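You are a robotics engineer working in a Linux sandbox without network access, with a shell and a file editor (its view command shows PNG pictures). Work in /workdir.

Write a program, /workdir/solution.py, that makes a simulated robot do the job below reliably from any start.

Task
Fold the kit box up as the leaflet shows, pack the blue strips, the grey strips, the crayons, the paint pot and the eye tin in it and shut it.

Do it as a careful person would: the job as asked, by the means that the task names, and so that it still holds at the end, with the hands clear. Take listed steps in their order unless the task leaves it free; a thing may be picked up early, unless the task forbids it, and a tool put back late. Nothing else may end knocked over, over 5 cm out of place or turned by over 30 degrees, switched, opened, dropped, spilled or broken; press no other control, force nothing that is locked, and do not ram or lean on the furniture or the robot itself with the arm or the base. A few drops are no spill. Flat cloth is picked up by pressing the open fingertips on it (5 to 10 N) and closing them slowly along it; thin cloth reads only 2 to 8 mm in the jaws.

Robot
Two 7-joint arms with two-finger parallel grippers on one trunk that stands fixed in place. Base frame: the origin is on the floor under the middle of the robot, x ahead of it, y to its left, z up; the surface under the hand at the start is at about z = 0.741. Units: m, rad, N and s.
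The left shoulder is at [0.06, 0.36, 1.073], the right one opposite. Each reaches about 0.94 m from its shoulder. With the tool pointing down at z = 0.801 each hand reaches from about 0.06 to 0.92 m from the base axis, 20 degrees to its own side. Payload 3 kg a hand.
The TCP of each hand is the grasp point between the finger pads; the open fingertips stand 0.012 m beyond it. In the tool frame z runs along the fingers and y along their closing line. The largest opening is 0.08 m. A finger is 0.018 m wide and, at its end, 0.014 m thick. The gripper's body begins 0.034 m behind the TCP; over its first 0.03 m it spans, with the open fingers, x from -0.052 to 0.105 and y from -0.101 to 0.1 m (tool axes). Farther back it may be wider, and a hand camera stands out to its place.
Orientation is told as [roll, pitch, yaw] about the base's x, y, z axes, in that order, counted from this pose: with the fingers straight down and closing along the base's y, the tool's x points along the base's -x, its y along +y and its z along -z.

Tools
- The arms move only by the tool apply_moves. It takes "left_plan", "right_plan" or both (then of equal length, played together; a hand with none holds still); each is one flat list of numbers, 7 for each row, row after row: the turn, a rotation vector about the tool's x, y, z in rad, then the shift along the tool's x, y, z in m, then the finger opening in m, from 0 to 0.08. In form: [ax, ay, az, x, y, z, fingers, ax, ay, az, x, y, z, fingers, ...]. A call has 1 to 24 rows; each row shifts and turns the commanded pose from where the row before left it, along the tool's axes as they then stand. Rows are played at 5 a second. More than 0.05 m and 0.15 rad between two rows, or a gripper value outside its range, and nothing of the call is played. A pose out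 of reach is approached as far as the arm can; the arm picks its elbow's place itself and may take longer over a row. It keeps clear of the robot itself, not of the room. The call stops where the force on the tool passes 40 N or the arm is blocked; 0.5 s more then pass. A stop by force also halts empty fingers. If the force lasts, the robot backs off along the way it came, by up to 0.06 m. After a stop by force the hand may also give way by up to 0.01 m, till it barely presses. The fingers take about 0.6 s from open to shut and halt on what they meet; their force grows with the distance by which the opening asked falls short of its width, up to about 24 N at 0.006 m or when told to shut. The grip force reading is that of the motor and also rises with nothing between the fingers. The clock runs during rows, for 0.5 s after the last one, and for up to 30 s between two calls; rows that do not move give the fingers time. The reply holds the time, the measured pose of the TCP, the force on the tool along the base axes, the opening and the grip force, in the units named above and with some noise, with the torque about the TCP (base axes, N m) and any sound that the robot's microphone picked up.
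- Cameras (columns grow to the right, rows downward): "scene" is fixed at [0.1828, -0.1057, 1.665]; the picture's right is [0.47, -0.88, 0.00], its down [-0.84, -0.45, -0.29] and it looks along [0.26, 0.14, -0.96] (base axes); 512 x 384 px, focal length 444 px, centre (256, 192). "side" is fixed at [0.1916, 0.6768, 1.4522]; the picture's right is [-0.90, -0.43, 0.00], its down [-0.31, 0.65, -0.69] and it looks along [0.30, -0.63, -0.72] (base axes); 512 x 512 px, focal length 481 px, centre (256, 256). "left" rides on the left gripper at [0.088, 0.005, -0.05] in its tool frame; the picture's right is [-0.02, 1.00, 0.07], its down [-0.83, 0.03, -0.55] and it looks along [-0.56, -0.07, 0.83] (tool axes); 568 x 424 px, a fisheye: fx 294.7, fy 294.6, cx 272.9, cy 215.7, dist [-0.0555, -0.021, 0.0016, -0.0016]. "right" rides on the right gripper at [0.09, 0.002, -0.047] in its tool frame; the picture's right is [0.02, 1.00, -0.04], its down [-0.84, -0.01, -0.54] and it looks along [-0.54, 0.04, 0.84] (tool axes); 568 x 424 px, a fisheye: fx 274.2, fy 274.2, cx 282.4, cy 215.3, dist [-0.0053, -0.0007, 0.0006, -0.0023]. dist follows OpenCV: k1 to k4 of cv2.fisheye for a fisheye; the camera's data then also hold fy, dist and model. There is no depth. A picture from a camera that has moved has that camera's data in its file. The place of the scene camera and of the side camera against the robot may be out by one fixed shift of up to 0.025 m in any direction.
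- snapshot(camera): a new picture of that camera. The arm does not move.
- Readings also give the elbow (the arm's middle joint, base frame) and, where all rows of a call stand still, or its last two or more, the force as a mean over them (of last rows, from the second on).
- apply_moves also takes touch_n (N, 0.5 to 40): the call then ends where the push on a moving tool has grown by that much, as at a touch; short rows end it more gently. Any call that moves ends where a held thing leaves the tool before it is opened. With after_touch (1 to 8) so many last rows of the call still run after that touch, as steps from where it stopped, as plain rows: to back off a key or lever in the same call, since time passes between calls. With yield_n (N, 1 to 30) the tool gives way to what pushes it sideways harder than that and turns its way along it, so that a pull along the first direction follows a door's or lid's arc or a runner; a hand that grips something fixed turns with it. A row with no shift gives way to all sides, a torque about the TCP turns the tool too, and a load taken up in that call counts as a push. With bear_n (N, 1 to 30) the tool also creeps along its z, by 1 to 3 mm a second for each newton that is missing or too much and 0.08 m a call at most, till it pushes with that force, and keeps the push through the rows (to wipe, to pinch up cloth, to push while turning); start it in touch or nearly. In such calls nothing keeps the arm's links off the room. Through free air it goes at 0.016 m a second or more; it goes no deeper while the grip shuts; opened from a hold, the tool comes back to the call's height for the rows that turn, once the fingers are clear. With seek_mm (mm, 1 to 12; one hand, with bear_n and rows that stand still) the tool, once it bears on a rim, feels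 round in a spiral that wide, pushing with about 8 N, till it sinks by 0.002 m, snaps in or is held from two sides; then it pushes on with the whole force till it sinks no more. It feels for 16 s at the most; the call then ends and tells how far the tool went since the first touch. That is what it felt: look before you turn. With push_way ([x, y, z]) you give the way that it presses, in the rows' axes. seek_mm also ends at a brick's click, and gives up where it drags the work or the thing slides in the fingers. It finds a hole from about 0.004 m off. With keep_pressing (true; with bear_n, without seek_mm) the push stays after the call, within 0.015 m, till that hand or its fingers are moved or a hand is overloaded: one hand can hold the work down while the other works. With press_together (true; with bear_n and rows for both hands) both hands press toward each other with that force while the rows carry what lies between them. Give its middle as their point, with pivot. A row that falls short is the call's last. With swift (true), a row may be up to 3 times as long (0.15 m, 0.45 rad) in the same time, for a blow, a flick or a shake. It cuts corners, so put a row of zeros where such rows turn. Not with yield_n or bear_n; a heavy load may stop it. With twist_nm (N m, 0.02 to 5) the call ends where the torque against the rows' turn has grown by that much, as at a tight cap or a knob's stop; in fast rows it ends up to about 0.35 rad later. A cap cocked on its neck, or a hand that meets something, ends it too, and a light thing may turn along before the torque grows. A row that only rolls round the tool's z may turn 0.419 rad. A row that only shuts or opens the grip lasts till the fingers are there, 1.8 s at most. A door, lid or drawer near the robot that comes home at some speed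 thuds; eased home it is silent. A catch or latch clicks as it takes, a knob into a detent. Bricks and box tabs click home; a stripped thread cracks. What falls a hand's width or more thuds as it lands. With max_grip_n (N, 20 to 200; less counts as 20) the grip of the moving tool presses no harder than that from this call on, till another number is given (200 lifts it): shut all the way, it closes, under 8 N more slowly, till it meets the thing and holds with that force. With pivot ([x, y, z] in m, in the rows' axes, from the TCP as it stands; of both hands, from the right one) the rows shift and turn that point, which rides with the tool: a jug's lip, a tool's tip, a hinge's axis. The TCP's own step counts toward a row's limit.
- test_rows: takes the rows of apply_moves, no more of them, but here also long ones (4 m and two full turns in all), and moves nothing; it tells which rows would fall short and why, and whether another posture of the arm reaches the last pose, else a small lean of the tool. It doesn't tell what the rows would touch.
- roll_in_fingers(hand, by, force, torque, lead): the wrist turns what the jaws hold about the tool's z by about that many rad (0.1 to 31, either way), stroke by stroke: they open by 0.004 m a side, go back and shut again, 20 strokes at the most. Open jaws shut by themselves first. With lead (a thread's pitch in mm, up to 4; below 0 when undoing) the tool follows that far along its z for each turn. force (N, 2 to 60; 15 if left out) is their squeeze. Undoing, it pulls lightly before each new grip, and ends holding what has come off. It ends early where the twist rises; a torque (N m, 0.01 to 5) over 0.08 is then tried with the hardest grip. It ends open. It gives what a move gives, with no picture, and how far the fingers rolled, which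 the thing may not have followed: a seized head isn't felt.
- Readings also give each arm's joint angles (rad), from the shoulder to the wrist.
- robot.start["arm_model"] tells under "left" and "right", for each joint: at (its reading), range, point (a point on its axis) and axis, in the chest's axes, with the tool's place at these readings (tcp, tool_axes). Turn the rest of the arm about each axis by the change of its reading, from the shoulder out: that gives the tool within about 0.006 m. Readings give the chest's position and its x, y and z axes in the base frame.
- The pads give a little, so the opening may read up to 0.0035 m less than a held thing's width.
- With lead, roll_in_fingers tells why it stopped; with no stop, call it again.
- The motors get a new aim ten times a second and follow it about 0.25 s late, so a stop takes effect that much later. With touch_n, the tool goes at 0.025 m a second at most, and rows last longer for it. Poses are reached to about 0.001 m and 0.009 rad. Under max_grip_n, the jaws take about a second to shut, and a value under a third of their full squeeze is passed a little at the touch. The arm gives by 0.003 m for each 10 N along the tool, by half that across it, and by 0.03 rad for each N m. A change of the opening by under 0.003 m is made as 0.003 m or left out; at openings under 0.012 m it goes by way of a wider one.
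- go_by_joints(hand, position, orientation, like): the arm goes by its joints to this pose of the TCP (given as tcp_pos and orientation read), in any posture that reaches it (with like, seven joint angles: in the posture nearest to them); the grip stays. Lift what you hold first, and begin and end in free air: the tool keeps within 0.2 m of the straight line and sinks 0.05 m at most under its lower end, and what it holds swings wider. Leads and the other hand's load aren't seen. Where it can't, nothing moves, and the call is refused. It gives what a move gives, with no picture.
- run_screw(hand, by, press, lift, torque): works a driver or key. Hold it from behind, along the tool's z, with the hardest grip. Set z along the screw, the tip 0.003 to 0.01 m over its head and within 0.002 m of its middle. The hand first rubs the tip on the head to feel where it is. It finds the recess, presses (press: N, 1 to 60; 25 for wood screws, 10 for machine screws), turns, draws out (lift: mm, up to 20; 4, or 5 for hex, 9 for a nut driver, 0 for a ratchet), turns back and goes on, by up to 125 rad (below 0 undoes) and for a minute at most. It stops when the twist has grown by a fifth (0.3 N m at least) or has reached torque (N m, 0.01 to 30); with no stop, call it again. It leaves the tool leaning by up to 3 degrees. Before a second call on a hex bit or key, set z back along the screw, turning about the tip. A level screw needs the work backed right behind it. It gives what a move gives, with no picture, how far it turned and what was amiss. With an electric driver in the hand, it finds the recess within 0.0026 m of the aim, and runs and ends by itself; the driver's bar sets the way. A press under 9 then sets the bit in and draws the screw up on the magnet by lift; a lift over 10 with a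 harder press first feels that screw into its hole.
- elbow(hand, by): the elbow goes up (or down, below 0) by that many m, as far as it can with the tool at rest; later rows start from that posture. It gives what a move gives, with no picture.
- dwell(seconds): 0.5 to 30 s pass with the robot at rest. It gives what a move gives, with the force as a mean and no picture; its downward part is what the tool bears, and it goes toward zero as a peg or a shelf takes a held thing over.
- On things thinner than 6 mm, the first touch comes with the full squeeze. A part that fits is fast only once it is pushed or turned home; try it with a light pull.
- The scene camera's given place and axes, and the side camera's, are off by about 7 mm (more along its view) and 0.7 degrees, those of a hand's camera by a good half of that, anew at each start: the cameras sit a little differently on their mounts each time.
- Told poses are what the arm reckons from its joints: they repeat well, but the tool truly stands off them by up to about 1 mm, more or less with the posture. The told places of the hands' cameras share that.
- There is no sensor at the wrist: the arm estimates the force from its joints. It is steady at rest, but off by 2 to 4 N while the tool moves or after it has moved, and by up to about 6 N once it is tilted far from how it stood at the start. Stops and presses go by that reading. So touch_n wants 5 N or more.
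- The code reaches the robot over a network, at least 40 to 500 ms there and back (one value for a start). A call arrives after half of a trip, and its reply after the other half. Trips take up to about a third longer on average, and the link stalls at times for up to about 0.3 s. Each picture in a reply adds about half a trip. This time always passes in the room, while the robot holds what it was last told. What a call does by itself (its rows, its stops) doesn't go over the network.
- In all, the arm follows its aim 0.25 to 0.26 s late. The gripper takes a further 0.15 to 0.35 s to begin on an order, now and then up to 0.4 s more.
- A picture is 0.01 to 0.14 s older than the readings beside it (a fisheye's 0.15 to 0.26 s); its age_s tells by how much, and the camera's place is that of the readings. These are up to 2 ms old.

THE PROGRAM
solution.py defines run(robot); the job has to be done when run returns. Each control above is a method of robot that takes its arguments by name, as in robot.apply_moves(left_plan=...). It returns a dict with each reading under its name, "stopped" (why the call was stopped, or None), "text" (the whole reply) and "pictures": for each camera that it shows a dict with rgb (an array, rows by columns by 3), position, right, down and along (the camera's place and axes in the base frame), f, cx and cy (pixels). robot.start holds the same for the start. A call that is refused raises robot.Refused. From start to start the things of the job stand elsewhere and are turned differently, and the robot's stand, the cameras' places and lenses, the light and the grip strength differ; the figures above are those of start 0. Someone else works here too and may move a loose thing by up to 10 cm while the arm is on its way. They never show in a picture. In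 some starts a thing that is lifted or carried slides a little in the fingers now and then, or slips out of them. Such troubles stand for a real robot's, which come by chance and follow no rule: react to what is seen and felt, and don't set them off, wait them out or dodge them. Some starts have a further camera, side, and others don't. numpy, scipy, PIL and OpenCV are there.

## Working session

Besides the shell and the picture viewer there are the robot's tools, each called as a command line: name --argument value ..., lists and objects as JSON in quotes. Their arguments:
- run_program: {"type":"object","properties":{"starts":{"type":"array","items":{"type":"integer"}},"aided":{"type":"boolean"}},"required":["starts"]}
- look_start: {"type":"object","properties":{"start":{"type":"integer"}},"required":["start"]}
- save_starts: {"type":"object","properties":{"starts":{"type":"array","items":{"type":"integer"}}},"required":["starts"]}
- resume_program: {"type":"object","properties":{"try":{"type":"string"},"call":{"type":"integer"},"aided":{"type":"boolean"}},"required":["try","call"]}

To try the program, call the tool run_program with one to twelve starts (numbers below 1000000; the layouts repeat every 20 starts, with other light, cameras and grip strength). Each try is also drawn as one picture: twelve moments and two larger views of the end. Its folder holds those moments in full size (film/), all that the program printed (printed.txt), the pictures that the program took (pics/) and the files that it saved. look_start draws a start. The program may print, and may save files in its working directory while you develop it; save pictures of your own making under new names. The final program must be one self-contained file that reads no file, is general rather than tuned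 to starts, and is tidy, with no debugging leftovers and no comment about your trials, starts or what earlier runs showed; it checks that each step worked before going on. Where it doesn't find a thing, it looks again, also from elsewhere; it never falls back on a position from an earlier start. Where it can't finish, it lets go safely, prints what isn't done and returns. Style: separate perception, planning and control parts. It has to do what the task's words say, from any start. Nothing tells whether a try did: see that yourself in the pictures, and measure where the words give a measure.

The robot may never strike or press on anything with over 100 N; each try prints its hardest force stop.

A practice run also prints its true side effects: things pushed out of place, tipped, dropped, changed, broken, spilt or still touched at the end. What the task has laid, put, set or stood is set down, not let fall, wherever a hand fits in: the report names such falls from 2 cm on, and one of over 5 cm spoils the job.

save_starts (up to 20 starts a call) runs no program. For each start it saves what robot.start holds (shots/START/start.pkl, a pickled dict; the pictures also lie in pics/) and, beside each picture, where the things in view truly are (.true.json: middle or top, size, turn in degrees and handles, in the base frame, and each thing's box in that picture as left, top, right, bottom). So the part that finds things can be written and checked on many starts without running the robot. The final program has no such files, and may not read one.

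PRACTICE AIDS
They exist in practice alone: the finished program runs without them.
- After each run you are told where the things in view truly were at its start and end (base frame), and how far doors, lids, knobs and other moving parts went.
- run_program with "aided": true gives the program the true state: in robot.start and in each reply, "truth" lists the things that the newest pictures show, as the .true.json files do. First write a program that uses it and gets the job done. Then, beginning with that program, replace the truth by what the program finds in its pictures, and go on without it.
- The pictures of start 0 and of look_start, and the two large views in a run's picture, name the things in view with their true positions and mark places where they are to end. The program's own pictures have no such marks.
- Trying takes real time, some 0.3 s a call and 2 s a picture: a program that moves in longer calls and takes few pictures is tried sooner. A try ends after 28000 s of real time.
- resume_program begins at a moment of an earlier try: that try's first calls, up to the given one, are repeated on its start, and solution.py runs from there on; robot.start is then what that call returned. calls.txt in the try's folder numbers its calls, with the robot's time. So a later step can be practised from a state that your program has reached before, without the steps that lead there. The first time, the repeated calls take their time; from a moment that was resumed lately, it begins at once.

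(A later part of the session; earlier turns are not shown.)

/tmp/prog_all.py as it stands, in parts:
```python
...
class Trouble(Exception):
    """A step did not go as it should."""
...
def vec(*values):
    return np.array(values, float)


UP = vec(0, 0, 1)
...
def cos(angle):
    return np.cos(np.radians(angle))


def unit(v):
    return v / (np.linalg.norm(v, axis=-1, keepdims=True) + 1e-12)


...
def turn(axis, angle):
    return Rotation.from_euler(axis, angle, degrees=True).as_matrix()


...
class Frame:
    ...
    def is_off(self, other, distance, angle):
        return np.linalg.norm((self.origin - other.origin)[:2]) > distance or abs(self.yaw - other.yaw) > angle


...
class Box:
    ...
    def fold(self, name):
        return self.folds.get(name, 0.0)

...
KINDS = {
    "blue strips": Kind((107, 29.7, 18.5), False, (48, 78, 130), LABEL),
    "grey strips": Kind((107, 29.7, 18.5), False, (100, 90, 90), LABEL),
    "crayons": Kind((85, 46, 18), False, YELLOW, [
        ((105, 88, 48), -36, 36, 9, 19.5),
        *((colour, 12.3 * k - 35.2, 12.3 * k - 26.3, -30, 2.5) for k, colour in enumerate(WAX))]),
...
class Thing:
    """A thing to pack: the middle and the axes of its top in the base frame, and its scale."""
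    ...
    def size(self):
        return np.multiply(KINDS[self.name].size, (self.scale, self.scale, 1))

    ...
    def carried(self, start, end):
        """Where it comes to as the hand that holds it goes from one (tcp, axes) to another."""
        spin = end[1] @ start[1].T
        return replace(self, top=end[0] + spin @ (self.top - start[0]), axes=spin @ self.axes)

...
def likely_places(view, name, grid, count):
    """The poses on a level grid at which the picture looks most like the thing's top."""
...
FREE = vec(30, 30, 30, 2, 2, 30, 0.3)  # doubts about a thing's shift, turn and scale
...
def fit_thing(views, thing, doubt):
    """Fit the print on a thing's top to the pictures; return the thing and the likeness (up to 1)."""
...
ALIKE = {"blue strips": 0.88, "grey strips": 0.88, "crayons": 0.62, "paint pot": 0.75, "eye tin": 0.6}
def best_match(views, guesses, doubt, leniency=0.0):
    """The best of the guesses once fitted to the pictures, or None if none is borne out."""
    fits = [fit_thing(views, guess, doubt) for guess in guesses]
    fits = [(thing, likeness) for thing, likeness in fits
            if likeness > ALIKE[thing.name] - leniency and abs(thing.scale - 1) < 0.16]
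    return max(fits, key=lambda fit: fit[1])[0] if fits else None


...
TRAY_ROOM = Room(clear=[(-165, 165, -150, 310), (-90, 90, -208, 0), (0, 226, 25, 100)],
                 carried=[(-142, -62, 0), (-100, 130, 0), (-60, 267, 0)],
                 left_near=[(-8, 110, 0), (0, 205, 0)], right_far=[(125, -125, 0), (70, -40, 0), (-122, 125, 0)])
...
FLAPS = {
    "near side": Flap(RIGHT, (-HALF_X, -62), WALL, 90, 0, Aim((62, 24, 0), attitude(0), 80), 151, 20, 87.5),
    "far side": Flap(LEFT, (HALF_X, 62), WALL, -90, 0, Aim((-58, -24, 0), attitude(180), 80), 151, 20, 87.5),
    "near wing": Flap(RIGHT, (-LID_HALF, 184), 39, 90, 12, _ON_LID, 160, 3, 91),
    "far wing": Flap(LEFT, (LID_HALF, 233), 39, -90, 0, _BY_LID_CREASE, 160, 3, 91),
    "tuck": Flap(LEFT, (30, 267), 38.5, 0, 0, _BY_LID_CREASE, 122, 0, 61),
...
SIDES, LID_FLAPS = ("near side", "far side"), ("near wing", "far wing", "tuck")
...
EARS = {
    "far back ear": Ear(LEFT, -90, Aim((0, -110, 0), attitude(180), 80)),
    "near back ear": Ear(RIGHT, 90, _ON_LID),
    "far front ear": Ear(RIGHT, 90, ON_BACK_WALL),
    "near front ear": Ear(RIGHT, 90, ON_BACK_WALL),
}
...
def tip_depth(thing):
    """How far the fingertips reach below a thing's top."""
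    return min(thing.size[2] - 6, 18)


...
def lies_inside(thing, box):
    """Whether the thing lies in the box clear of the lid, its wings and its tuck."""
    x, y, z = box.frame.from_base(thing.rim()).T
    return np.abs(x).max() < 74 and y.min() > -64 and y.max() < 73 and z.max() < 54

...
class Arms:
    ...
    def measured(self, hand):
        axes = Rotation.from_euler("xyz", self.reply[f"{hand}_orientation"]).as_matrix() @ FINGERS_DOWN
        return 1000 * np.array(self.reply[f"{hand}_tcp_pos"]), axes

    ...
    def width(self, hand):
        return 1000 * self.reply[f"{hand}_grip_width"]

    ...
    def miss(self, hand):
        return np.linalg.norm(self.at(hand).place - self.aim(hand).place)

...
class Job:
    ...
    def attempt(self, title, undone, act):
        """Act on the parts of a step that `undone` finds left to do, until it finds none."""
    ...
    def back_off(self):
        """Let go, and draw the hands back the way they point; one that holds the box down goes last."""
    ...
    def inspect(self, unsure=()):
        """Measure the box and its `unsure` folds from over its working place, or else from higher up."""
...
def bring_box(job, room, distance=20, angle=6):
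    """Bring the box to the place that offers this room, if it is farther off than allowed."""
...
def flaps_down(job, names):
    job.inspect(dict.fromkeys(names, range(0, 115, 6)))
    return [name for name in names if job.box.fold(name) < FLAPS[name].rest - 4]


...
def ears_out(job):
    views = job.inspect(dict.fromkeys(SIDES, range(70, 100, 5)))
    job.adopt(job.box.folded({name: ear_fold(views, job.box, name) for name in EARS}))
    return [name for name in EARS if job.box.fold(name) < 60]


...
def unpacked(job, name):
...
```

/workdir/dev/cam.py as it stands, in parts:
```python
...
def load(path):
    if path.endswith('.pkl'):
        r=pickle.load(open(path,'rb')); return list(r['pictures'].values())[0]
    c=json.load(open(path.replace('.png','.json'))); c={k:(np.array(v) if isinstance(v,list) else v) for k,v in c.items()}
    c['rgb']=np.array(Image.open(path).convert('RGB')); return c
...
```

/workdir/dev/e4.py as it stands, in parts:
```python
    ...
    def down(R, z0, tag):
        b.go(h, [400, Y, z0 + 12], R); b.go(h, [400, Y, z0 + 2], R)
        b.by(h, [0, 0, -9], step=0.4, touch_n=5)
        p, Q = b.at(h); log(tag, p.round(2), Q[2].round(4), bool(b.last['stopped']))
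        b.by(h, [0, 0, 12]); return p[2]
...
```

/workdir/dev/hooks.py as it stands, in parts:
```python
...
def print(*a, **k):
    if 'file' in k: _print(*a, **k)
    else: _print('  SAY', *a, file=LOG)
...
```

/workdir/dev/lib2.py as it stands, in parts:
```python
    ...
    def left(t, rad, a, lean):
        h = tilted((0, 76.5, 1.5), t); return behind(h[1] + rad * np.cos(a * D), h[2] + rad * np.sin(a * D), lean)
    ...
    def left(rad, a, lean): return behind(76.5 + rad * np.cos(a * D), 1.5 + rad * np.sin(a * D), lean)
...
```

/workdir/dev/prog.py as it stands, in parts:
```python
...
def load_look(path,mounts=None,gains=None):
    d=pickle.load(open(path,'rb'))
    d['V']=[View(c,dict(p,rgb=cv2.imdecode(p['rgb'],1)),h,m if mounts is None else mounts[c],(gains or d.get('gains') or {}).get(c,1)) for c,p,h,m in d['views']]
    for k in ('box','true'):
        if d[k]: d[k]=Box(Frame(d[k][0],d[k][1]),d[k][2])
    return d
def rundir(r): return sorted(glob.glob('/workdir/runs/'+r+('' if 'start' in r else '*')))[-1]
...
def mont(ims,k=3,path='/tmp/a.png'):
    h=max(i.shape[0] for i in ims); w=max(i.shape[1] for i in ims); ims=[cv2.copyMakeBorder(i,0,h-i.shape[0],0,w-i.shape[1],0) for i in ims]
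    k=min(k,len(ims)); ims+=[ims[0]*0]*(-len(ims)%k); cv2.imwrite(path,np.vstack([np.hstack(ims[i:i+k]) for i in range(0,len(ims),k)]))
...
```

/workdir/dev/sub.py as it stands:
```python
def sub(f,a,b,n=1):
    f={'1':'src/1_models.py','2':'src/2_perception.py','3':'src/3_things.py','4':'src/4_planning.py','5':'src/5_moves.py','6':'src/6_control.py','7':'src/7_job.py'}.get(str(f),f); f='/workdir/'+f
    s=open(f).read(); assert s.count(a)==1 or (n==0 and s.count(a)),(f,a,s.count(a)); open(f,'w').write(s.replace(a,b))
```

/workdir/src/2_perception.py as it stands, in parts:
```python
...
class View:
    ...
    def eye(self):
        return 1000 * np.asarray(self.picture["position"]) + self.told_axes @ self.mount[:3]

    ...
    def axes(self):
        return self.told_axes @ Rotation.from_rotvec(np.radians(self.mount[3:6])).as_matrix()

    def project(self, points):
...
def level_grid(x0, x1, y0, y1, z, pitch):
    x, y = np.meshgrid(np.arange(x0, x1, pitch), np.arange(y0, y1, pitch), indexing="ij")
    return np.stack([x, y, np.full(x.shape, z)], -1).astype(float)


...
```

```bash
cd /workdir && cat dev/hooks.py; ls runs | tail -20; d=$(ls -d runs/071*start34); ls $d | tr '\n' ' ' | tail -c 900; tail -30 $d/log.txt | cut -c1-200
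```

```text
# ================= DEV HOOKS =================
import pickle, base64, zlib, sys, traceback, time
np.set_printoptions(suppress=True, linewidth=200, precision=1)
LOG = open('log.txt', 'w', buffering=1); JL = open('joints.txt', 'w', buffering=1)
def log(*a): print(*a, file=LOG)
TN = {'left side': 'near side', 'right side': 'far side', 'left front ear': 'near front ear', 'right front ear': 'far front ear', 'left back ear': 'near back ear',
      'right back ear': 'far back ear', 'left lid wing': 'near wing', 'right lid wing': 'far wing', 'lid flap': 'tuck'}
def short(n): return {'front wall': 'FW', 'back wall': 'BW', 'inner wall': 'IW', 'wall top': 'WT'}.get(n) or ''.join(w[0] for w in n.split())
class Dev: n = 0; job = None; true = {}; shown = {}; things = {}; seen = {}; nview = 0; bx = None
def true_frame():
    t = Dev.things.get('kit box')
    if t: return Frame(np.array(t['centre']) * 1000 - (0, 0, 1.5), t['yaw'])
def callers():
    f = sys._getframe(2); out = []
    while f and f.f_code.co_name != 'run':
        if f.f_code.co_name not in ('play', 'move_both', 'move', 'call', 'wrapped', '<listcomp>', '<lambda>', 'attempt'): out.append(f.f_code.co_name)
        f = f.f_back
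    return '<'.join(out[:2])
class Proxy:
    def __init__(s, r): s.r = r; s.start = r.start; s.Refused = r.Refused; s.note(r.start)
    def note(s, rep):
        for t in rep.get('truth') or []:
            Dev.things[t['name']] = t; Dev.seen[t['name']] = Dev.n
            if 'now' in t: Dev.true[TN.get(t['name'][8:], t['name'][8:])] = t['now']
    def __getattr__(s, name):
        def call(**kw):
            try: rep = getattr(s.r, name)(**kw)
            except s.Refused as e: log('REFUSED', name, callers(), str(e)[:200]); raise
            Dev.n += 1; s.note(rep); F = Dev.job.arms.frame
            out = [f'#{Dev.n} {callers()}']
            hs = [h for h in HANDS if h + '_plan' in kw or kw.get('hand') == h]
            for h in hs:
                R = Rotation.from_euler('xyz', rep[h + '_orientation']).as_matrix() @ FINGERS_DOWN
                out.append(f"{h[0]}{F.from_base(np.array(rep[h + '_tcp_pos']) * 1000 + R @ TIP).round(1).tolist()} F{(rep[h + '_force'] @ F.axes).round().astype(int).tolist()} g{rep[h + '_grip_width'] * 1000:.1f}".replace(', ', ','))
            h = Dev.job.holder
            if h and h not in hs and hs: out.append(f"H{(rep[h + '_force'] @ F.axes).round().astype(int).tolist()}".replace(', ', ','))
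            a = {k: v for k, v in Dev.true.items() if abs(v - Dev.shown.get(k, 0)) > 1.5}; Dev.shown.update(a)
            if a: out.append(' '.join(f'{short(k)}={v:.0f}' for k, v in sorted(a.items())))
            T = true_frame()
            if T and (Dev.bx is None or np.linalg.norm(T.origin - Dev.bx.origin) > 1.6 or abs(T.yaw - Dev.bx.yaw) > 1.5):
                Dev.bx = T; out.append(f'box{F.from_base(T.origin).round().astype(int).tolist()} y{T.yaw - F.yaw:.0f}')
            for k in KINDS:
                t = Dev.things.get(k); c = t and np.r_[F.from_base(np.array(t['centre']) * 1000), t['yaw'] - F.yaw, t.get('tilt', 0)]
                if t and np.abs(np.r_[np.array(t['centre']) * 1000, t.get('tilt', 0)] - Dev.shown.get(k, 0)).max() > 2.5:
                    if k in Dev.shown: out.append(f'{k.split()[0]}{c.round().astype(int).tolist()}'.replace(', ', ','))
                    Dev.shown[k] = np.r_[np.array(t['centre']) * 1000, t.get('tilt', 0)]
            if rep.get('stopped'): out.append(('STOP ' + str(rep['stopped']).split('; the commanded')[0].split(' (the readings')[0].split(': ', 1)[-1]).replace('STOP the force on the tool changed by as much as was asked', 'touch'))
            for ln in rep.get('text', '').split('\n'):
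                if 'heard' in ln: out.append('SND ' + ln)
            if len(out) > 1: log(' | '.join(out))
            if 'left_joint angles' in rep: JL.write(repr([str(Dev.n), rep['left_joint angles'], rep['right_joint angles'], rep.get('stopped')]) + '\n')
            return rep
        return call
def plain(b): return (b.frame.origin, b.frame.yaw, dict(b.folds)) if b else None
_views = Arms.views
def views(s, *c):
    vs = _views(s, *c); T = true_frame()
    pickle.dump(dict(n=Dev.n, who=callers(), views=[(v.camera, dict(v.picture, rgb=cv2.imencode('.png', np.asarray(v.picture['rgb'], np.uint8))[1]), v.hands, v.mount.copy()) for v in vs],
                     gains=dict(s.gains), box=plain(Dev.job.box), true=T and (T.origin, T.yaw, dict(Dev.true)), things=dict(Dev.things)), open(f'look{Dev.n:03d}.pkl', 'wb'))
    return vs
Arms.views = views
_fit = fit_box
def fit_box(views, box, creases=(), **kw):
    f = _fit(views, box, creases, **kw); T = true_frame(); F = f.box.frame
    log(f'  FIT#{Dev.n} {F.origin} y{F.yaw:.1f} n{f.agreeing} {f.share:.2f}', f'err{F.from_base(T.origin)} {T.yaw - F.yaw:.1f}' if T else '',
        ' '.join(f'{short(k)}={f.box.fold(k):.0f}~{f.doubt[k]:.1f}' + (f'({Dev.true[k]:.0f})' if k in Dev.true else '') for k in creases),
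        *([v.mount for v in views[:2]] if kw.get('mounts') else []))
    return f
_best = best_frame
def best_frame(table, *a):
    f = _best(table, *a); log('  GOAL', f.origin, f.yaw, 'edge', round(table.edge), round(table.slope, 2)); return f
_print = print
def print(*a, **k):
    if 'file' in k: _print(*a, **k)
    else: _print('  SAY', *a, file=LOG)
RENAME = {'pack': 'pack the blue strips'}
_ft = fit_thing; _bm = best_match
def best_match(views, guesses, doubt, *more):
    global fit_thing
    fits = []
    def fit_thing(*a): fits.append(_ft(*a)); return fits[-1]
    x = _bm(views, guesses, doubt, *more); t = Dev.things.get(guesses[0].name); o = ''
    if x:
        o = f'{Dev.job.box.frame.from_base(x.top)} y{x.yaw:.0f} tilt{np.degrees(np.arccos(min(1, x.axes[2, 2]))):.0f}'
        if t: o += f" err{x.top - np.r_[t['centre'][:2], t['foot_top_z'][1]] * 1000} {wrap(x.yaw - t['yaw'], 180):.0f} L{x.size[0] - t['size'][0] * 1000:.1f}"
    log(f'  THING#{Dev.n} {guesses[0].name}', ' '.join(f'{l:.2f}' for _, l in fits), o); return x
def freeze(o):
    if isinstance(o, Room): return ('@name', [k for k, v in globals().items() if v is o][0])
    if isinstance(o, (Frame, Box, Table, Aim)) or type(o).__name__ in ('Thing', 'Board'): return ('@', type(o).__name__, freeze(vars(o)))
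    if isinstance(o, dict): return {k: freeze(v) for k, v in o.items()}
    return o
def thaw(o):
    if isinstance(o, tuple) and len(o) == 2 and isinstance(o[0], str) and o[0] == '@name': return globals()[o[1]]
    if isinstance(o, tuple) and len(o) == 3 and isinstance(o[0], str) and o[0] == '@':
        x = object.__new__(globals()[o[1]]); x.__dict__.update(thaw(o[2])); return x
    if isinstance(o, dict): return {k: thaw(v) for k, v in o.items()}
    return o
def run(robot):
    first = 0
    if STATE:
        st = pickle.loads(zlib.decompress(base64.b64decode(STATE))); Dev.n = st['n']
        robot.start.setdefault('arm_model', st['arms']['model']); robot.start.setdefault('chest position', st['arms']['chest'] / 1000)
        for k, v in st['arms']['reply'].items(): robot.start.setdefault(k, v)
    job = Dev.job = Job(Proxy(robot))
    steps = STEPS; names = [getattr(s, '__name__', None) or s[0] for s in steps]
    if STATE:
        vars(job).update(thaw(st['job'])); vars(job.arms).update(thaw(st['arms'])); first = names.index(RENAME.get(st['name'], st['name']))
        job.arms.gains = job.arms.gains or dict.fromkeys(HANDS, 1)
        job.packed = set(job.packed)
        job.goal = job.goal or (job.box and first > 1 and job.box.frame) or None
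    for i, step in list(enumerate(steps))[first:]:
        if names[i] == UNTIL: break
        a = {k: v for k, v in vars(job.arms).items() if k != 'robot'}; a['reply'] = {k: v for k, v in a['reply'].items() if k not in ('pictures', 'truth')}
        pickle.dump(dict(n=Dev.n, name=names[i], job=freeze({k: v for k, v in vars(job).items() if k != 'arms'}), arms=freeze(a)), open(f'state{i:02d}.pkl', 'wb'))
        log(f'== {i} {names[i]} call {Dev.n} t={job.arms.reply.get("t")}')
        try: (step if callable(step) else lambda: job.attempt(*step))()
        except Trouble as e: log('FAILED', e); _print('FAILED', names[i], e); break
        except Exception: log(traceback.format_exc()); _print('CRASH', names[i]); break
    log('== end', Dev.n, job.arms.reply.get('t'), {short(k): round(v) for k, v in Dev.true.items() if abs(v) > 2})
069_start35
069_start8
070_start0
070_start12
070_start19
070_start24
070_start33
070_start35
070_start37
070_start5
071_start21
071_start22
071_start28
071_start29
071_start30
071_start31
071_start34
071_start38
071_start52
071_start66
76.pkl look380.pkl look383.pkl look397.pkl look400.pkl look403.pkl look406.pkl look411.pkl look415.pkl look418.pkl look428.pkl look431.pkl look434.pkl look437.pkl look442.pkl look449.pkl look452.pkl look455.pkl look458.pkl look461.pkl look464.pkl look467.pkl look470.pkl look473.pkl look476.pkl look479.pkl look482.pkl look485.pkl look488.pkl look491.pkl look494.pkl look497.pkl look500.pkl look503.pkl look506.pkl look509.pkl look512.pkl look515.pkl look518.pkl look521.pkl look524.pkl look527.pkl look530.pkl look533.pkl look536.pkl look539.pkl look542.pkl look545.pkl look548.pkl look551.pkl look554.pkl look557.pkl look560.pkl look563.pkl look566.pkl look569.pkl look572.pkl look575.pkl look578.pkl look581.pkl look584.pkl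 look587.pkl look590.pkl pics printed.txt solution.py state00.pkl state01.pkl state02.pkl state03.pkl state04.pkl state05.pkl state06.pkl state07.pkl state08.pkl state09.pkl   THING#566 eye tin 0.93 [ -18.7 -368.8   29.9] y-120 tilt0 err[-0.1 -0.8 -0.2] -0 L-1.2
#567 swing<locate | r[-44.9,-59.7,164.5] F[0,-2,2] g0.0
#570 swing<locate | r[44.7,-59.4,165.1] F[0,-2,1] g0.0
  THING#572 crayons 0.00 
  THING#572 crayons 0.00 0.25 0.31 0.24 
  THING#572 paint pot 0.00 
  THING#572 paint pot 0.42 0.60 0.55 0.39 
  THING#572 eye tin 0.00 
  THING#572 eye tin 0.35 0.36 0.32 0.30 
#573 swing<locate | r[-47.5,-425.9,164.4] F[1,-1,3] g0.0
#576 swing<locate | r[42.0,-426.2,165.1] F[1,-1,2] g0.0
  THING#578 crayons 0.31 
  THING#578 crayons 0.00 0.36 0.46 0.34 
  THING#578 paint pot 0.82 [ -61.1 -328.3   42.1] y162 tilt3 err[-1.6  1.6 -2. ] 3 L-0.2
  THING#578 eye tin 0.72 [ -18.8 -369.4   30.6] y-120 tilt0 err[-0.2 -1.4  0.4] 0 L-2.1
#579 swing<locate | r[-87.9,-205.8,165.0] F[1,-2,3] g0.0
#582 swing<locate | r[2.3,-206.0,164.4] F[2,-2,2] g0.0
  THING#584 crayons 0.32 
  THING#584 crayons 0.76 0.49 0.76 0.33 
  THING#584 paint pot 0.82 [ -58.2 -331.1   44.3] y158 tilt3 err[ 1.3 -1.2  0.2] -1 L-2.3
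  THING#584 eye tin 0.94 [ -18.4 -368.4   29.5] y-121 tilt0 err[ 0.2 -0.4 -0.6] -1 L-0.8
#585 swing<locate | r[12.8,-306.1,165.0] F[2,-2,3] g0.0
#588 swing<locate | r[102.6,-306.2,164.6] F[2,-1,3] g0.0
  THING#590 crayons 0.30 
  THING#590 crayons 0.33 0.33 0.40 0.34 
  THING#590 paint pot 0.87 [ -59.1 -330.8   44.8] y160 tilt3 err[ 0.4 -0.9  0.7] 1 L-1.1
  THING#590 eye tin 0.92 [ -18.7 -368.9   30.1] y-120 tilt0 err[-0.1 -0.8 -0.1] -0 L-0.9
  SAY pack the crayons: the crayons cannot be found
FAILED could not pack the crayons
== end 590 1175.8 {'BW': 44, 'ns': 89, 'nbe': 88, 'fs': 89, 'fbe': 87, 'FW': 89, 'WT': 90, 'nfe': 90, 'nw': 92, 'fw': 93, 'IW': 90, 't': 65, 'ffe': 90}
```

```bash
cd /workdir && grep -n "THING.*crayons" runs/071_start34/log.txt | tail -52 | cut -c1-90 | awk 'NR%2==0' | head -14; sed -n '/^#438/,/^#447/p' runs/071_start34/log.txt | cut -c1-220; cd dev; cat > /tmp/t.py <<'E'
from prog import *
ims=[]
for n in (449,452,455,458,461,464,467,470,473,476,479,482):
    d=load_look(rundir('071_start34')+f'/look{n}.pkl'); v=d['V'][0]; t=d['things']['crayons']; c=np.array(t['centre'])*1000
    u,w=v.project(c); u=int(u);w=int(w); im=cv2.copyMakeBorder(np.ascontiguousarray(v.rgb[...,::-1]).astype(np.uint8),400,400,400,400,0)
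    if abs(u-280)<500 and abs(w-200)<450: ims.append(im[w+290:w+510,u+290:u+510]); print(n,v.eye.round())
print(t)
mont(ims,5)
E
PYTHONPATH=. python3 /tmp/t.py
```

```text
432:  THING#434 crayons 0.87 [-103.1 -372.5   24.6] y-72 tilt1 err[-0.5 -0.7 -0.6] -0 L-0.
440:  THING#442 crayons 0.74 [-103.3 -371.6   24.6] y-72 tilt1 err[-0.7  0.2 -0.6] -0 L-0.
449:  THING#452 crayons 0.33 0.33 0.33 0.34 
455:  THING#458 crayons 0.32 0.34 0.33 0.39 
461:  THING#464 crayons 0.00 0.25 0.30 0.24 
469:  THING#470 crayons 0.00 0.36 0.45 0.44 
475:  THING#476 crayons 0.76 0.49 0.76 0.33 
481:  THING#482 crayons 0.32 0.34 0.37 0.35 
488:  THING#488 crayons 0.33 0.33 0.33 0.34 
494:  THING#494 crayons 0.35 0.32 0.40 0.33 
500:  THING#500 crayons 0.00 0.24 0.29 0.24 
508:  THING#506 crayons 0.00 0.36 0.46 0.34 
514:  THING#512 crayons 0.76 0.34 0.76 0.33 
520:  THING#518 crayons 0.33 0.33 0.39 0.34 
#438 pick<pack | r[-102.0,-376.0,55.6] F[-2,1,1] g59.4
#439 lower<pick | r[-101.7,-375.6,12.6] F[0,1,1] g59.4
#440 pick<pack | r[-101.5,-375.6,12.6] F[0,1,1] g45.1
  THING#442 crayons 0.74 [-103.3 -371.6   24.6] y-72 tilt1 err[-0.7  0.2 -0.6] -0 L-0.8
#443 carry_to<carry | r[-102.5,-376.8,67.9] F[0,0,0] g45.1 | crayons[-104,-373,72,-72,0]
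#444 carry_to<carry | r[-63.6,-254.8,67.6] F[0,1,2] g17.8 | crayons[-72,-282,31,-84,36] | STOP the held thing left the tool
#445 carry_to<carry | r[-0.0,-44.4,67.7] F[-1,0,1] g0.0
  SAY pack the crayons: the crayons has slipped out of the jaws
#446 ease_off<back_off | r[-0.0,-44.5,156.8] F[-2,0,1] g0.0
#447 swing<locate | r[-86.9,-312.0,165.2] F[2,-1,1] g0.0Traceback (most recent call last):
  File "/tmp/t.py", line 1, in <module>
    from prog import *
  File "/workdir/dev/prog.py", line 3, in <module>
    exec(compile(src,'/tmp/prog_all.py','exec')); open('/tmp/prog_all.py','w').write(src)
    ~~~~^^^^^^^^^^^^^^^^^^^^^^^^^^^^^^^^^^^^^^^^
  File "/tmp/prog_all.py", line 10, in <module>
    import cv2
ModuleNotFoundError: No module named 'cv2'
```

View /tmp/a.png

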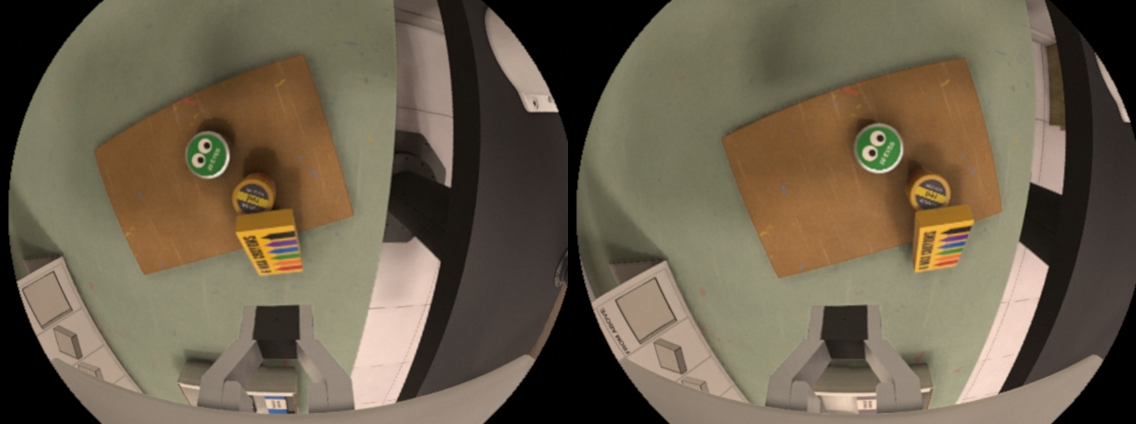

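```bash
cd /workdir/dev && echo $PYTHONPATH; python3 - < /tmp/t.py
```

```text
449 [ 376. -217.  998.]
452 [ 466. -216.  998.]
455 [ 416. -160.  998.]
458 [ 506. -160.  998.]
461 [417.  35. 998.]
464 [507.  36. 998.]
467 [ 416. -330.  998.]
470 [ 506. -330.  998.]
473 [ 376. -110.  998.]
476 [ 466. -110.  998.]
479 [ 475. -211.  998.]
482 [ 565. -211.  998.]
{'name': 'crayons', 'centre': [0.4, -0.116, 0.777], 'size': [0.085, 0.046, 0.017], 'yaw': -84.0, 'tilt': 36, 'foot_top_z': [0.745, 0.809]}
```

View /tmp/a.png

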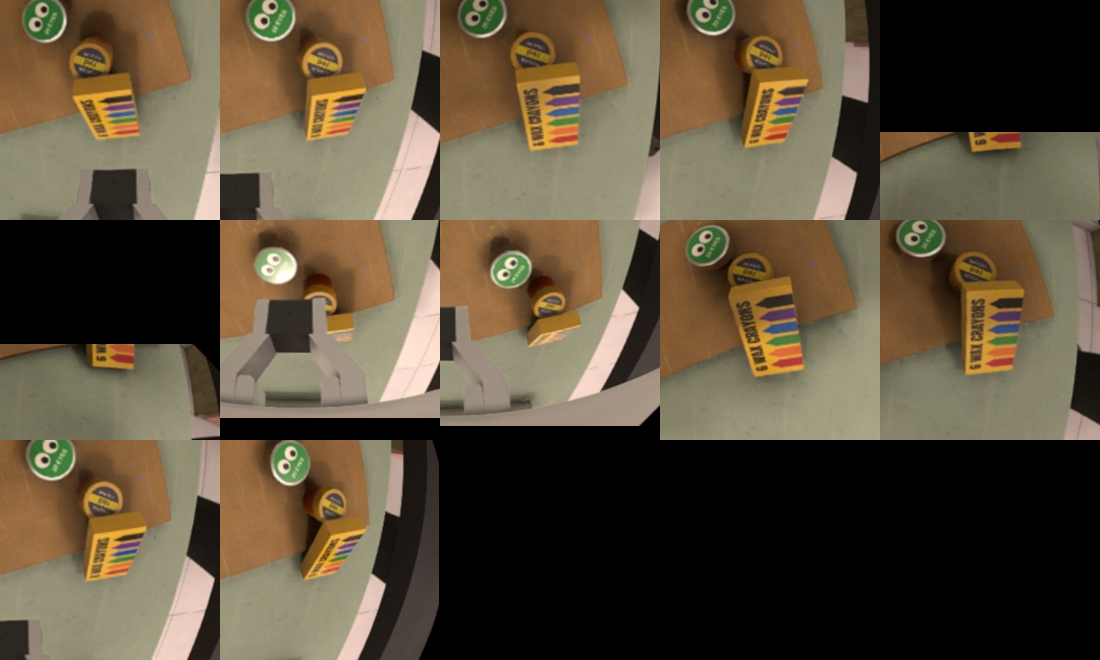

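```bash
cd /workdir/dev && cat > /tmp/t.py <<'E'
from prog import *
for a,b,y in ((449,452,-207),(455,458,-150),(473,476,-100),(479,482,-200)):
    V=[load_look(rundir('071_start34')+f'/look{n}.pkl')['V'][0] for n in (a,b)]
    d=load_look(rundir('071_start34')+f'/look{a}.pkl'); z=d['box'].frame.origin[2]
    grid = level_grid(260, 720, y - 180, y + 220, z + 28, 2)
    for name in ('crayons',):
      G=[g for v in V for g in likely_places(v,name,grid,3)]
      for g in G:
        o=[]
        for D in (FREE,vec(30,30,30,8,8,30,0.3),vec(30,30,30,30,30,30,0.1)):
            t,l=fit_thing(V,g,D); o.append(f'{l:.2f} {t.top.round()} y{t.yaw:.0f} t{np.degrees(np.arccos(t.axes[2,2])):.0f} s{t.scale:.2f}')
        if np.linalg.norm(g.top[:2]-(400,-116))<50: print(a,g.top.round(),round(g.yaw),' | '.join(o))
E
python3 - < /tmp/t.py
```

```text
473 [ 400. -110.  774.] -80 0.76 [ 400. -113.  783.] y-88 t2 s0.82 | 0.87 [ 401. -112.  783.] y-87 t21 s0.88 | 0.92 [ 400. -111.  783.] y-85 t35 s0.99
473 [ 396. -110.  774.] -90 0.76 [ 400. -113.  783.] y-88 t2 s0.82 | 0.86 [ 401. -112.  783.] y-87 t21 s0.87 | 0.92 [ 400. -111.  783.] y-85 t35 s0.99
```

```bash
cd /workdir/dev && python3 - <<'E'
from sub import sub
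sub(3,'''def likely_places(view, name, grid, count):
    """The poses on a level grid at which the picture looks most like the thing's top."""''','''def likely_places(view, name, grid, shortened=(1, 1, 1)):
    """The two poses on a level grid at which the picture looks most like the thing's top."""''')
sub(3,'''patch @ turn("z", yaw))
        kernel''','''patch @ turn("z", yaw) / shortened)
        kernel''')
sub(3,"peaks[:count]","peaks[:2]")
E
cat > /tmp/t.py <<'E'
from prog import *
import time
for a,b,y in ((449,452,-207),(455,458,-150),(473,476,-100),(479,482,-200)):
    V=[load_look(rundir('071_start34')+f'/look{n}.pkl')['V'][0] for n in (a,b)]
    d=load_look(rundir('071_start34')+f'/look{a}.pkl'); z=d['box'].frame.origin[2]
    grid = level_grid(260, 720, y - 180, y + 220, z + 28, 2)
    for name in ('crayons',):
      t0=time.time();G=[g for v in V for g in likely_places(v,name,grid,(0.65,1,1))];print(time.time()-t0)
      for g in G:
        o=[]
        for D in (vec(30,30,30,30,30,30,0.1),):
            t,l=fit_thing(V,g,D); o.append(f'{l:.2f} {t.top.round()} y{t.yaw:.0f} t{np.degrees(np.arccos(t.axes[2,2])):.0f} s{t.scale:.2f}')
        print(a,g.top.round(),round(g.yaw),' | '.join(o))
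E
python3 - < /tmp/t.py
```

```text
1.0960752964019775
449 [ 400. -105.  774.] -80 0.90 [ 399. -111.  783.] y-85 t36 s0.99
449 [ 536. -179.  774.] -170 0.35 [ 533. -180.  777.] y-144 t32 s0.99
449 [ 396. -109.  774.] -100 0.90 [ 399. -111.  783.] y-85 t36 s0.99
449 [ 550. -201.  774.] 40 0.33 [ 565. -195.  766.] y33 t23 s0.98
1.0914194583892822
455 [ 400. -110.  774.] -80 0.93 [ 399. -111.  783.] y-85 t36 s0.99
455 [ 544. -176.  774.] -150 0.35 [ 537. -177.  783.] y-160 t29 s1.00
455 [ 394. -114.  774.] -100 0.93 [ 399. -111.  783.] y-85 t36 s0.99
455 [ 500. -134.  774.] -170 0.33 [ 500. -133.  755.] y-164 t14 s0.96
1.077805757522583
473 [ 538. -164.  774.] -140 0.41 [ 552. -167.  748.] y-125 t45 s0.95
473 [ 400. -108.  774.] -80 0.92 [ 400. -111.  783.] y-85 t35 s0.99
473 [ 398. -110.  774.] -90 0.92 [ 400. -111.  783.] y-85 t35 s0.99
473 [ 536. -102.  774.] -170 0.35 [543. -93. 752.] y-172 t28 s0.96
1.112602710723877
479 [ 396. -110.  774.] -100 0.86 [ 400. -112.  784.] y-85 t36 s0.98
479 [ 552. -200.  774.] 30 0.31 [ 564. -194.  767.] y39 t26 s0.98
479 [ 388. -208.  774.] 110 0.40 [ 381. -209.  764.] y80 t26 s1.00
479 [ 552. -180.  774.] -170 0.39 [ 553. -175.  745.] y-138 t46 s0.95
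```

```bash
cd /workdir/dev && cat > /tmp/t.py <<'E'
from prog import *
from multiprocessing import Pool
import os
Ds=(FREE,vec(30,30,30,15,15,30,0.15),vec(30,30,30,30,30,30,0.1))
def one(r):
    out=[];L=[(p,pickle.load(open(p,'rb'))['who']) for p in sorted(glob.glob(r+'/look*.pkl'))]
    L=[p for p,w in L if w.startswith('locate')][:10]
    for a,b in zip(L[::2],L[1::2]):
        d=load_look(b);V=load_look(a)['V']+d['V']
        for name in KINDS:
            t=d['things'].get(name)
            if not t or t.get('tilt',0)>3 or t['centre'][1]>0: continue
            top=np.r_[t['centre'][:2],t['foot_top_z'][1]]*1000
            g=max((fit_thing(V,Thing(name,top+(2,-2,3),turn('z',t['yaw']+k+4)),FREE) for k in (0,180)),key=lambda f:f[1])
            if g[1]<ALIKE[name]: continue
            row=[]
            for D in Ds:
                x,l=fit_thing(V,Thing(name,top+(2,-2,3),turn('z',g[0].yaw+4)),D); row.append([np.linalg.norm((x.top-top)[:2]),abs(x.top-top)[2],np.degrees(np.arccos(min(1,x.axes[2,2]))),abs(x.size[0]-t['size'][0]*1000),l])
            out.append((name,row))
    return out
with Pool(os.cpu_count()) as p: R=sum(p.map(one,sorted(glob.glob('/workdir/runs/07[01]*'))),[])
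for name in KINDS:
    A=np.array([r for n,r in R if n==name]); print(name,len(A))
    for k in range(3): print('   ',A[:,k].mean(0),A[:,k].max(0))
E
nproc; python3 - < /tmp/t.py
```

```text
2
blue strips 17
    [0.63 0.98 0.22 1.1  0.98] [1.12 2.04 0.42 2.13 0.98]
    [0.66 1.   3.48 0.93 0.98] [1.11 2.34 6.32 1.88 0.99]
    [0.69 0.92 4.91 1.17 0.98] [1.12 2.58 9.31 2.43 0.99]
grey strips 34
    [0.72 0.68 0.17 1.69 0.97] [1.5  2.23 0.65 2.71 0.98]
    [0.71 0.65 2.17 1.48 0.97] [1.44 2.2  4.02 3.57 0.98]
    [0.72 0.64 3.05 1.48 0.97] [1.35 2.02 6.1  3.07 0.98]
crayons 52
    [0.79 0.7  0.21 0.47 0.83] [1.79 3.02 0.57 2.09 0.93]
    [0.86 0.84 1.46 0.53 0.83] [5.55 8.53 4.   5.34 0.93]
    [0.8  0.79 1.63 0.52 0.83] [3.47 5.46 4.31 4.44 0.93]
paint pot 70
    [0.56 0.45 0.08 0.69 0.89] [1.34 1.97 0.21 1.47 0.92]
    [0.55 0.44 1.21 0.62 0.89] [1.34 2.   3.04 1.52 0.92]
    [0.55 0.44 1.71 0.57 0.89] [1.32 2.03 6.58 1.51 0.92]
eye tin 78
    [0.61 0.49 0.29 1.23 0.93] [1.05 1.88 0.88 3.05 0.95]
    [0.61 0.49 2.39 1.15 0.93] [1.14 1.64 6.24 2.73 0.95]
    [0.61 0.49 2.84 1.11 0.93] [1.16 1.67 8.03 2.64 0.95]
```

```bash
cd /workdir/dev && cat > /tmp/t.py <<'E'
from prog import *
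from multiprocessing import Pool
import os
cv2.setNumThreads(1)
LEANING=vec(30,30,30,30,30,30,0.1)
def one(r):
    out=[];L=[(p,pickle.load(open(p,'rb'))['who']) for p in sorted(glob.glob(r+'/look*.pkl'))]
    L=[p for p,w in L if w.startswith('locate')]
    if len(L)<10: return []
    a,b=L[-2:]
    d=load_look(b);V=load_look(a)['V']+d['V']; y=V[0].eye[1]+10; z=d['box'].frame.origin[2]
    grid = level_grid(260, 720, y - 180, y + 220, z + 28, 2)
    for name in KINDS:
        t=d['things'].get(name); c=np.array(t['centre'])*1000
        F=[fit_thing(V,g,LEANING) for v in V for s in ((0.65,1,1),(1,0.65,1)) for g in likely_places(v,name,grid,s)]
        out.append((name,max([l for x,l in F if np.linalg.norm(x.top-c)>40 and abs(x.scale-1)<.16],default=0)))
    return out
with Pool(os.cpu_count()) as p: R=sum(p.map(one,sorted(glob.glob('/workdir/runs/07[01]*'))),[])
for name in KINDS: print(name,ALIKE[name],np.sort([r for n,r in R if n==name]))
E
time python3 - < /tmp/t.py
```

```text
blue strips 0.88 [0.62 0.63 0.65 0.66 0.66 0.67 0.67 0.67 0.68 0.69 0.69 0.69 0.71 0.71 0.73 0.74]
grey strips 0.88 [0.77 0.79 0.8  0.8  0.83 0.84 0.84 0.84 0.84 0.85 0.85 0.85 0.86 0.88 0.88 0.88]
crayons 0.62 [0.34 0.34 0.36 0.38 0.38 0.38 0.39 0.4  0.41 0.42 0.42 0.42 0.43 0.43 0.44 0.45]
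paint pot 0.75 [0.42 0.42 0.43 0.44 0.44 0.44 0.45 0.46 0.46 0.46 0.46 0.46 0.47 0.47 0.61 0.63]
eye tin 0.6 [0.11 0.12 0.23 0.26 0.28 0.31 0.33 0.34 0.35 0.35 0.35 0.35 0.36 0.37 0.37 0.39]
real	3m25.615s
user	6m3.859s
sys	0m1.598s
```

```bash
cd /workdir/dev && python3 - <<'E'
from sub import sub
sub(7,'''    def attempt(self, title, undone, act):
        """Act on the parts of a step that `undone` finds left to do, until it finds none."""
        for tries in range(self.TRIES + 1):
            try:
                parts = undone(self)
                if not parts:
                    return
                if tries < self.TRIES:
                    for part in parts:
                        act(self, part)
            except (Trouble, self.arms.robot.Refused) as trouble:
                print(f"{title}: {trouble}")
                self.back_off()
        raise Trouble(f"could not {title}")
''','''    def attempt(self, title, left_to_do, act):
        """Act on the part of a step that is seen to be left to do, until none is left."""
        part, tried = None, []
        while tried.count(part) <= self.TRIES:
            try:
                part = left_to_do(self)
                if not part:
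                    return
                if tried.count(part) < self.TRIES:
                    act(self, part)
            except (Trouble, self.arms.robot.Refused) as trouble:
                print(f"{title}: {trouble}")
                self.back_off()
            tried.append(part)
        raise Trouble(f"could not {title}")
''')
sub(7,'''def flaps_down(job, names):
    job.inspect(dict.fromkeys(names, range(0, 115, 6)))
    return [name for name in names if job.box.fold(name) < FLAPS[name].rest - 4]''','''def flap_down(job, names):
    job.inspect(dict.fromkeys(names, range(0, 115, 6)))
    return next((name for name in names if job.box.fold(name) < FLAPS[name].rest - 4), None)''')
sub(7,'''def ears_out(job):''','''def ear_out(job):''')
sub(7,'''    return [name for name in EARS if job.box.fold(name) < 60]''','''    return next((name for name in EARS if job.box.fold(name) < 60), None)''')
sub(7,'''> 80:
        return []
    if bent:''','''> 80:
        return False
    if bent:''')
sub(7,'''    return ["front wall"]''','''    return True''')
sub(7,'''    return ["back wall"] * int(job.box.fold("back wall") < 28)''','''    return job.box.fold("back wall") < 28''')
sub(7,'''    return ["lid"] * int(job.box.fold("back wall") + job.box.fold("lid") < 175)''','''    return job.box.fold("back wall") + job.box.fold("lid") < 175''')
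sub(7,'''def unpacked(job, name):
    if name in job.packed:
        views = job.inspect()
        last = job.things[name]
        guesses = [replace(last, top=last.top + shift) for shift in level_grid(-8, 9, -8, 9, 0, 8).reshape(-1, 3)[::2]]
        thing = best_match(views, guesses, FREE * (1, 1, 1, 1, 1, 1, 0), 0.15)
        if thing:
            job.things[name] = thing
            if lies_inside(thing, job.box):
                return []
    return [name]
''','''def unpacked(job, name):
    """The thing's name, unless it is seen to lie well in the box."""
    views = job.inspect()
    if name in job.packed:
        last = job.things[name]
        guesses = [replace(last, top=last.top + shift) for shift in level_grid(-8, 9, -8, 9, 0, 8).reshape(-1, 3)[::2]]
        thing = best_match(views, guesses, OF_KNOWN_SIZE, 0.15)
        if thing:
            job.things[name] = thing
            if lies_inside(thing, job.box):
                return None
    return name
''')
sub(7,'''    ("find the blank", lambda job: [] if job.table else ["blank"], survey),
    ("bring the blank within reach",
     lambda job: [] if job.goal and not job.box.frame.is_off(job.goal, 6, 2) else [TRAY_ROOM],
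     partial(bring_box, distance=6, angle=2)),
    ("fold the sides up", partial(flaps_down, names=SIDES), fold_flap),
    ("fold the ears in", ears_out, fold_ear),
    ("lock the front wall", front_loose, fold_front),
    ("crease the lid's flaps", partial(flaps_down, names=LID_FLAPS), fold_flap),''','''    ("find the blank", lambda job: not job.table, survey),
    ("bring the blank within reach", lambda job: not job.goal or job.box.frame.is_off(job.goal, 6, 2),
     lambda job, _: bring_box(job, TRAY_ROOM, 6, 2)),
    ("fold the sides up", partial(flap_down, names=SIDES), fold_flap),
    ("fold the ears in", ear_out, fold_ear),
    ("lock the front wall", front_loose, fold_front),
    ("crease the lid's flaps", partial(flap_down, names=LID_FLAPS), fold_flap),''')
sub(7,'''    return replace(thing, top=thing.top - axes[:, 1] * ((thing.top - tcp) @ axes[:, 1]))''','''    return replace(thing, top=thing.top - axes[:, 1] * ((thing.top - tcp) @ axes[:, 1])).tipped_level()''')
sub(7,'''"""Take the thing in the jaws, after a last look from just above it; return it as they hold it."""''','''"""Take the thing in the jaws, after a last look from just above it; return it as they would set it down."""''')
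sub(7,"the {thing.name} has slipped out of the jaws","it has slipped out of the jaws")
sub(7,'f"it has slipped','"it has slipped')
sub(7,'f"the {name} has moved"','"it has moved"')
sub(7,'f"the {name} is not in the jaws"','"it is not in the jaws"')
sub(7,'f"the {name} cannot be found"','"it cannot be found"')
sub(1,'''    def rim(self):
        """Points along the edge of its top."""''','''    def tipped_level(self):
        """As it would lie after tipping level about its lowest edge."""
        normal = self.axes[:, 2]
        spin = Rotation.from_rotvec(unit(np.cross(normal, UP)) * np.arccos(min(normal[2], 1))).as_matrix()
        pivot = min(self.rim(), key=lambda point: point[2]) - self.size[2] * normal
        return self.carried((pivot, np.eye(3)), (pivot, spin))

    def rim(self):
        """Points along the edge of its top."""''')
sub(3,'''FREE = vec(30, 30, 30, 2, 2, 30, 0.3)  # doubts about a thing's shift, turn and scale
''','''# Doubts about a thing's shift, turn and scale.
LEANING = vec(30, 30, 30, 30, 30, 30, 0.1)
LEVEL = vec(30, 30, 30, 2, 2, 30, 0.3)
OF_KNOWN_SIZE = vec(30, 30, 30, 2, 2, 30, 0)
''')
sub(3,'''    """Find a thing where it was last seen, or else with its top about on the grid."""
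    return (last_seen and best_match(views, [last_seen], FREE)
            or best_match(views, [guess for view in views for guess in likely_places(view, name, grid, 2)], FREE))
''','''    """Find a thing where it was last seen, or else with its top about on the grid. One that has fallen may lean."""
    def guesses(*shapes):
        return [guess for view in views for shape in shapes for guess in likely_places(view, name, grid, shape)]

    level = last_seen and best_match(views, [last_seen], LEVEL) or best_match(views, guesses((1, 1, 1)), LEVEL)
    if not last_seen:
        return level
    leaning = best_match(views, [level] if level else guesses((0.65, 1, 1), (1, 0.65, 1)), LEANING, -0.04)
    return leaning if leaning and leaning.axes[2, 2] < cos(14) else level
''')
sub(3,'''def likely_places(view, name, grid, shortened=(1, 1, 1)):
    """The two poses on a level grid at which the picture looks most like the thing's top."""''','''def likely_places(view, name, grid, shortened):
    """The two poses on a level grid at which the picture looks most like the thing's top, foreshortened so."""''')
sub(5,'''        place = thing.top + axes @ (along, 0, -tip_depth(thing))''','''        rise = -along * (axes[:, 0] @ thing.axes[:, 2]) / thing.axes[2, 2]
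        place = thing.top + axes @ (along, 0, rise - tip_depth(thing))''')
E
cd ..; grep -n "FREE" src/*.py; ./mk 071_start34 9
```

```text
resume 071_start34 call 428 pack the crayons
```

```bash
cd /workdir/dev && python3 - <<'E'
from sub import sub
sub('dev/hooks.py','''        job.packed = set(job.packed)
''','''        job.packed = set(job.packed)
        job.arms.reply = robot.start
        for h in HANDS:
            if job.arms.miss(h) > 6: job.arms.sent[h] = job.arms.measured(h); job.arms.opening[h] = job.arms.width(h)
''')
E
cd ..; ./mk 071_start34 9
```

```text
resume 071_start34 call 428 pack the crayons
```

resume_program --try "071_start34" --call 446 --aided true

```text
start 34: the program ran to its end; ended at 1156 s after 139 calls; force stops 0; side effects: none; picture: runs/072_start34/film.png
truly, at the start (base frame, m): kit box middle [0.513, 0.161, 0.747], turned -6.0 degrees; blue strips middle [0.559, -0.136, 0.763], turned 94.0 degrees; kit box inside top [0.513, 0.162, 0.748], turned -6.0 degrees; grey strips middle [0.502, -0.151, 0.763], turned 97.0 degrees; crayons middle [0.37, -0.206, 0.762], turned -72.0 degrees; paint pot middle [0.413, -0.164, 0.772], turned -22.0 degrees; eye tin middle [0.454, -0.202, 0.765], turned -120.0 degrees; kit box back wall middle [0.524, 0.26, 0.747], turned to -0.0 degrees (shut 90.0, open 0.0); kit box left side middle [0.409, 0.172, 0.747], turned to 0.0 degrees (shut 90.0, open 0.0); kit box left back ear middle [0.419, 0.271, 0.747], turned to 0.0 degrees (shut 90.0, open 0.0); kit box right side middle [0.618, 0.15, 0.747], turned to 0.0 degrees (shut 90.0, open 0.0); kit box right back ear middle [0.628, 0.249, 0.747], turned to 0.0 degrees (shut 90.0, open 0.0); kit box front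 wall middle [0.503, 0.061, 0.747], turned to -0.0 degrees (shut 90.0, open 0.0); kit box lid middle [0.534, 0.355, 0.747], turned to 0.0 degrees (shut 90.0, open 0.0); kit box wall top middle [0.5, 0.034, 0.747], turned to -0.0 degrees (shut 90.0, open 0.0); kit box left front ear middle [0.398, 0.07, 0.747], turned to -0.0 degrees (shut 90.0, open 0.0)
truly, at the end (base frame, m): kit box middle [0.471, 0.166, 0.747], turned 0.0 degrees; blue strips middle [0.42, 0.168, 0.758], turned 90.0 degrees; kit box inside top [0.471, 0.168, 0.748], turned 0.0 degrees; grey strips middle [0.476, 0.169, 0.758], turned 90.0 degrees; crayons middle [0.448, 0.147, 0.776], turned -1.0 degrees; paint pot middle [0.517, 0.188, 0.767], turned 49.0 degrees; eye tin middle [0.448, 0.197, 0.778], turned -138.0 degrees; kit box wall top middle [0.471, 0.093, 0.794], turned to 89.9 degrees (shut 90.0, open 0.0); kit box front wall middle [0.471, 0.09, 0.771], turned to 89.4 degrees (shut 90.0, open 0.0); kit box lid flap middle [0.471, 0.101, 0.778], turned to 87.9 degrees (shut 90.0, open 0.0); kit box inner wall middle [0.471, 0.097, 0.771], turned to 89.2 degrees (shut 90.0, open 0.0); kit box back wall middle [0.471, 0.244, 0.771], turned to 87.2 degrees (shut 90.0, open 0.0); kit box left front ear middle [0.419, 0.093, 0.771], turned to 89.6 degrees (shut 90.0, open 0.0); kit box right front ear middle [0.524, 0.093, 0.771], turned to 89.6 degrees (shut 90.0, open 0.0); kit box left back ear middle [0.415, 0.24, 0.771], turned to 89.4 degrees (shut 90.0, open 0.0); kit box right back ear middle [0.526, 0.24, 0.771], turned to 89.4 degrees (shut 90.0, open 0.0)
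truly, parts that move: kit box back wall turns from 90 (shut) to 0 (open) degrees: -0 at the start, -0.2 to 90.6 on the way, 87.2 at the end; kit box left side turns from 90 (shut) to 0 (open) degrees: 0 at the start, 0 to 145.7 on the way, 89.3 at the end; kit box left back ear turns from 90 (shut) to 0 (open) degrees: 0 at the start, -12.7 to 165 on the way, 89.4 at the end; kit box right side turns from 90 (shut) to 0 (open) degrees: 0 at the start, 0 to 145.1 on the way, 89.3 at the end; kit box right back ear turns from 90 (shut) to 0 (open) degrees: 0 at the start, -25.1 to 162.2 on the way, 89.4 at the end; kit box front wall turns from 90 (shut) to 0 (open) degrees: -0 at the start, -0 to 90.5 on the way, 89.4 at the end; kit box lid turns from 90 (shut) to 0 (open) degrees: 0 at the start, -1 to 91.5 on the way, 91.5 at the end; kit box wall top turns from 90 (shut) to 0 (open) degrees: -0 at the start, -0 to 97.6 on the way, 89.9 at the end
```

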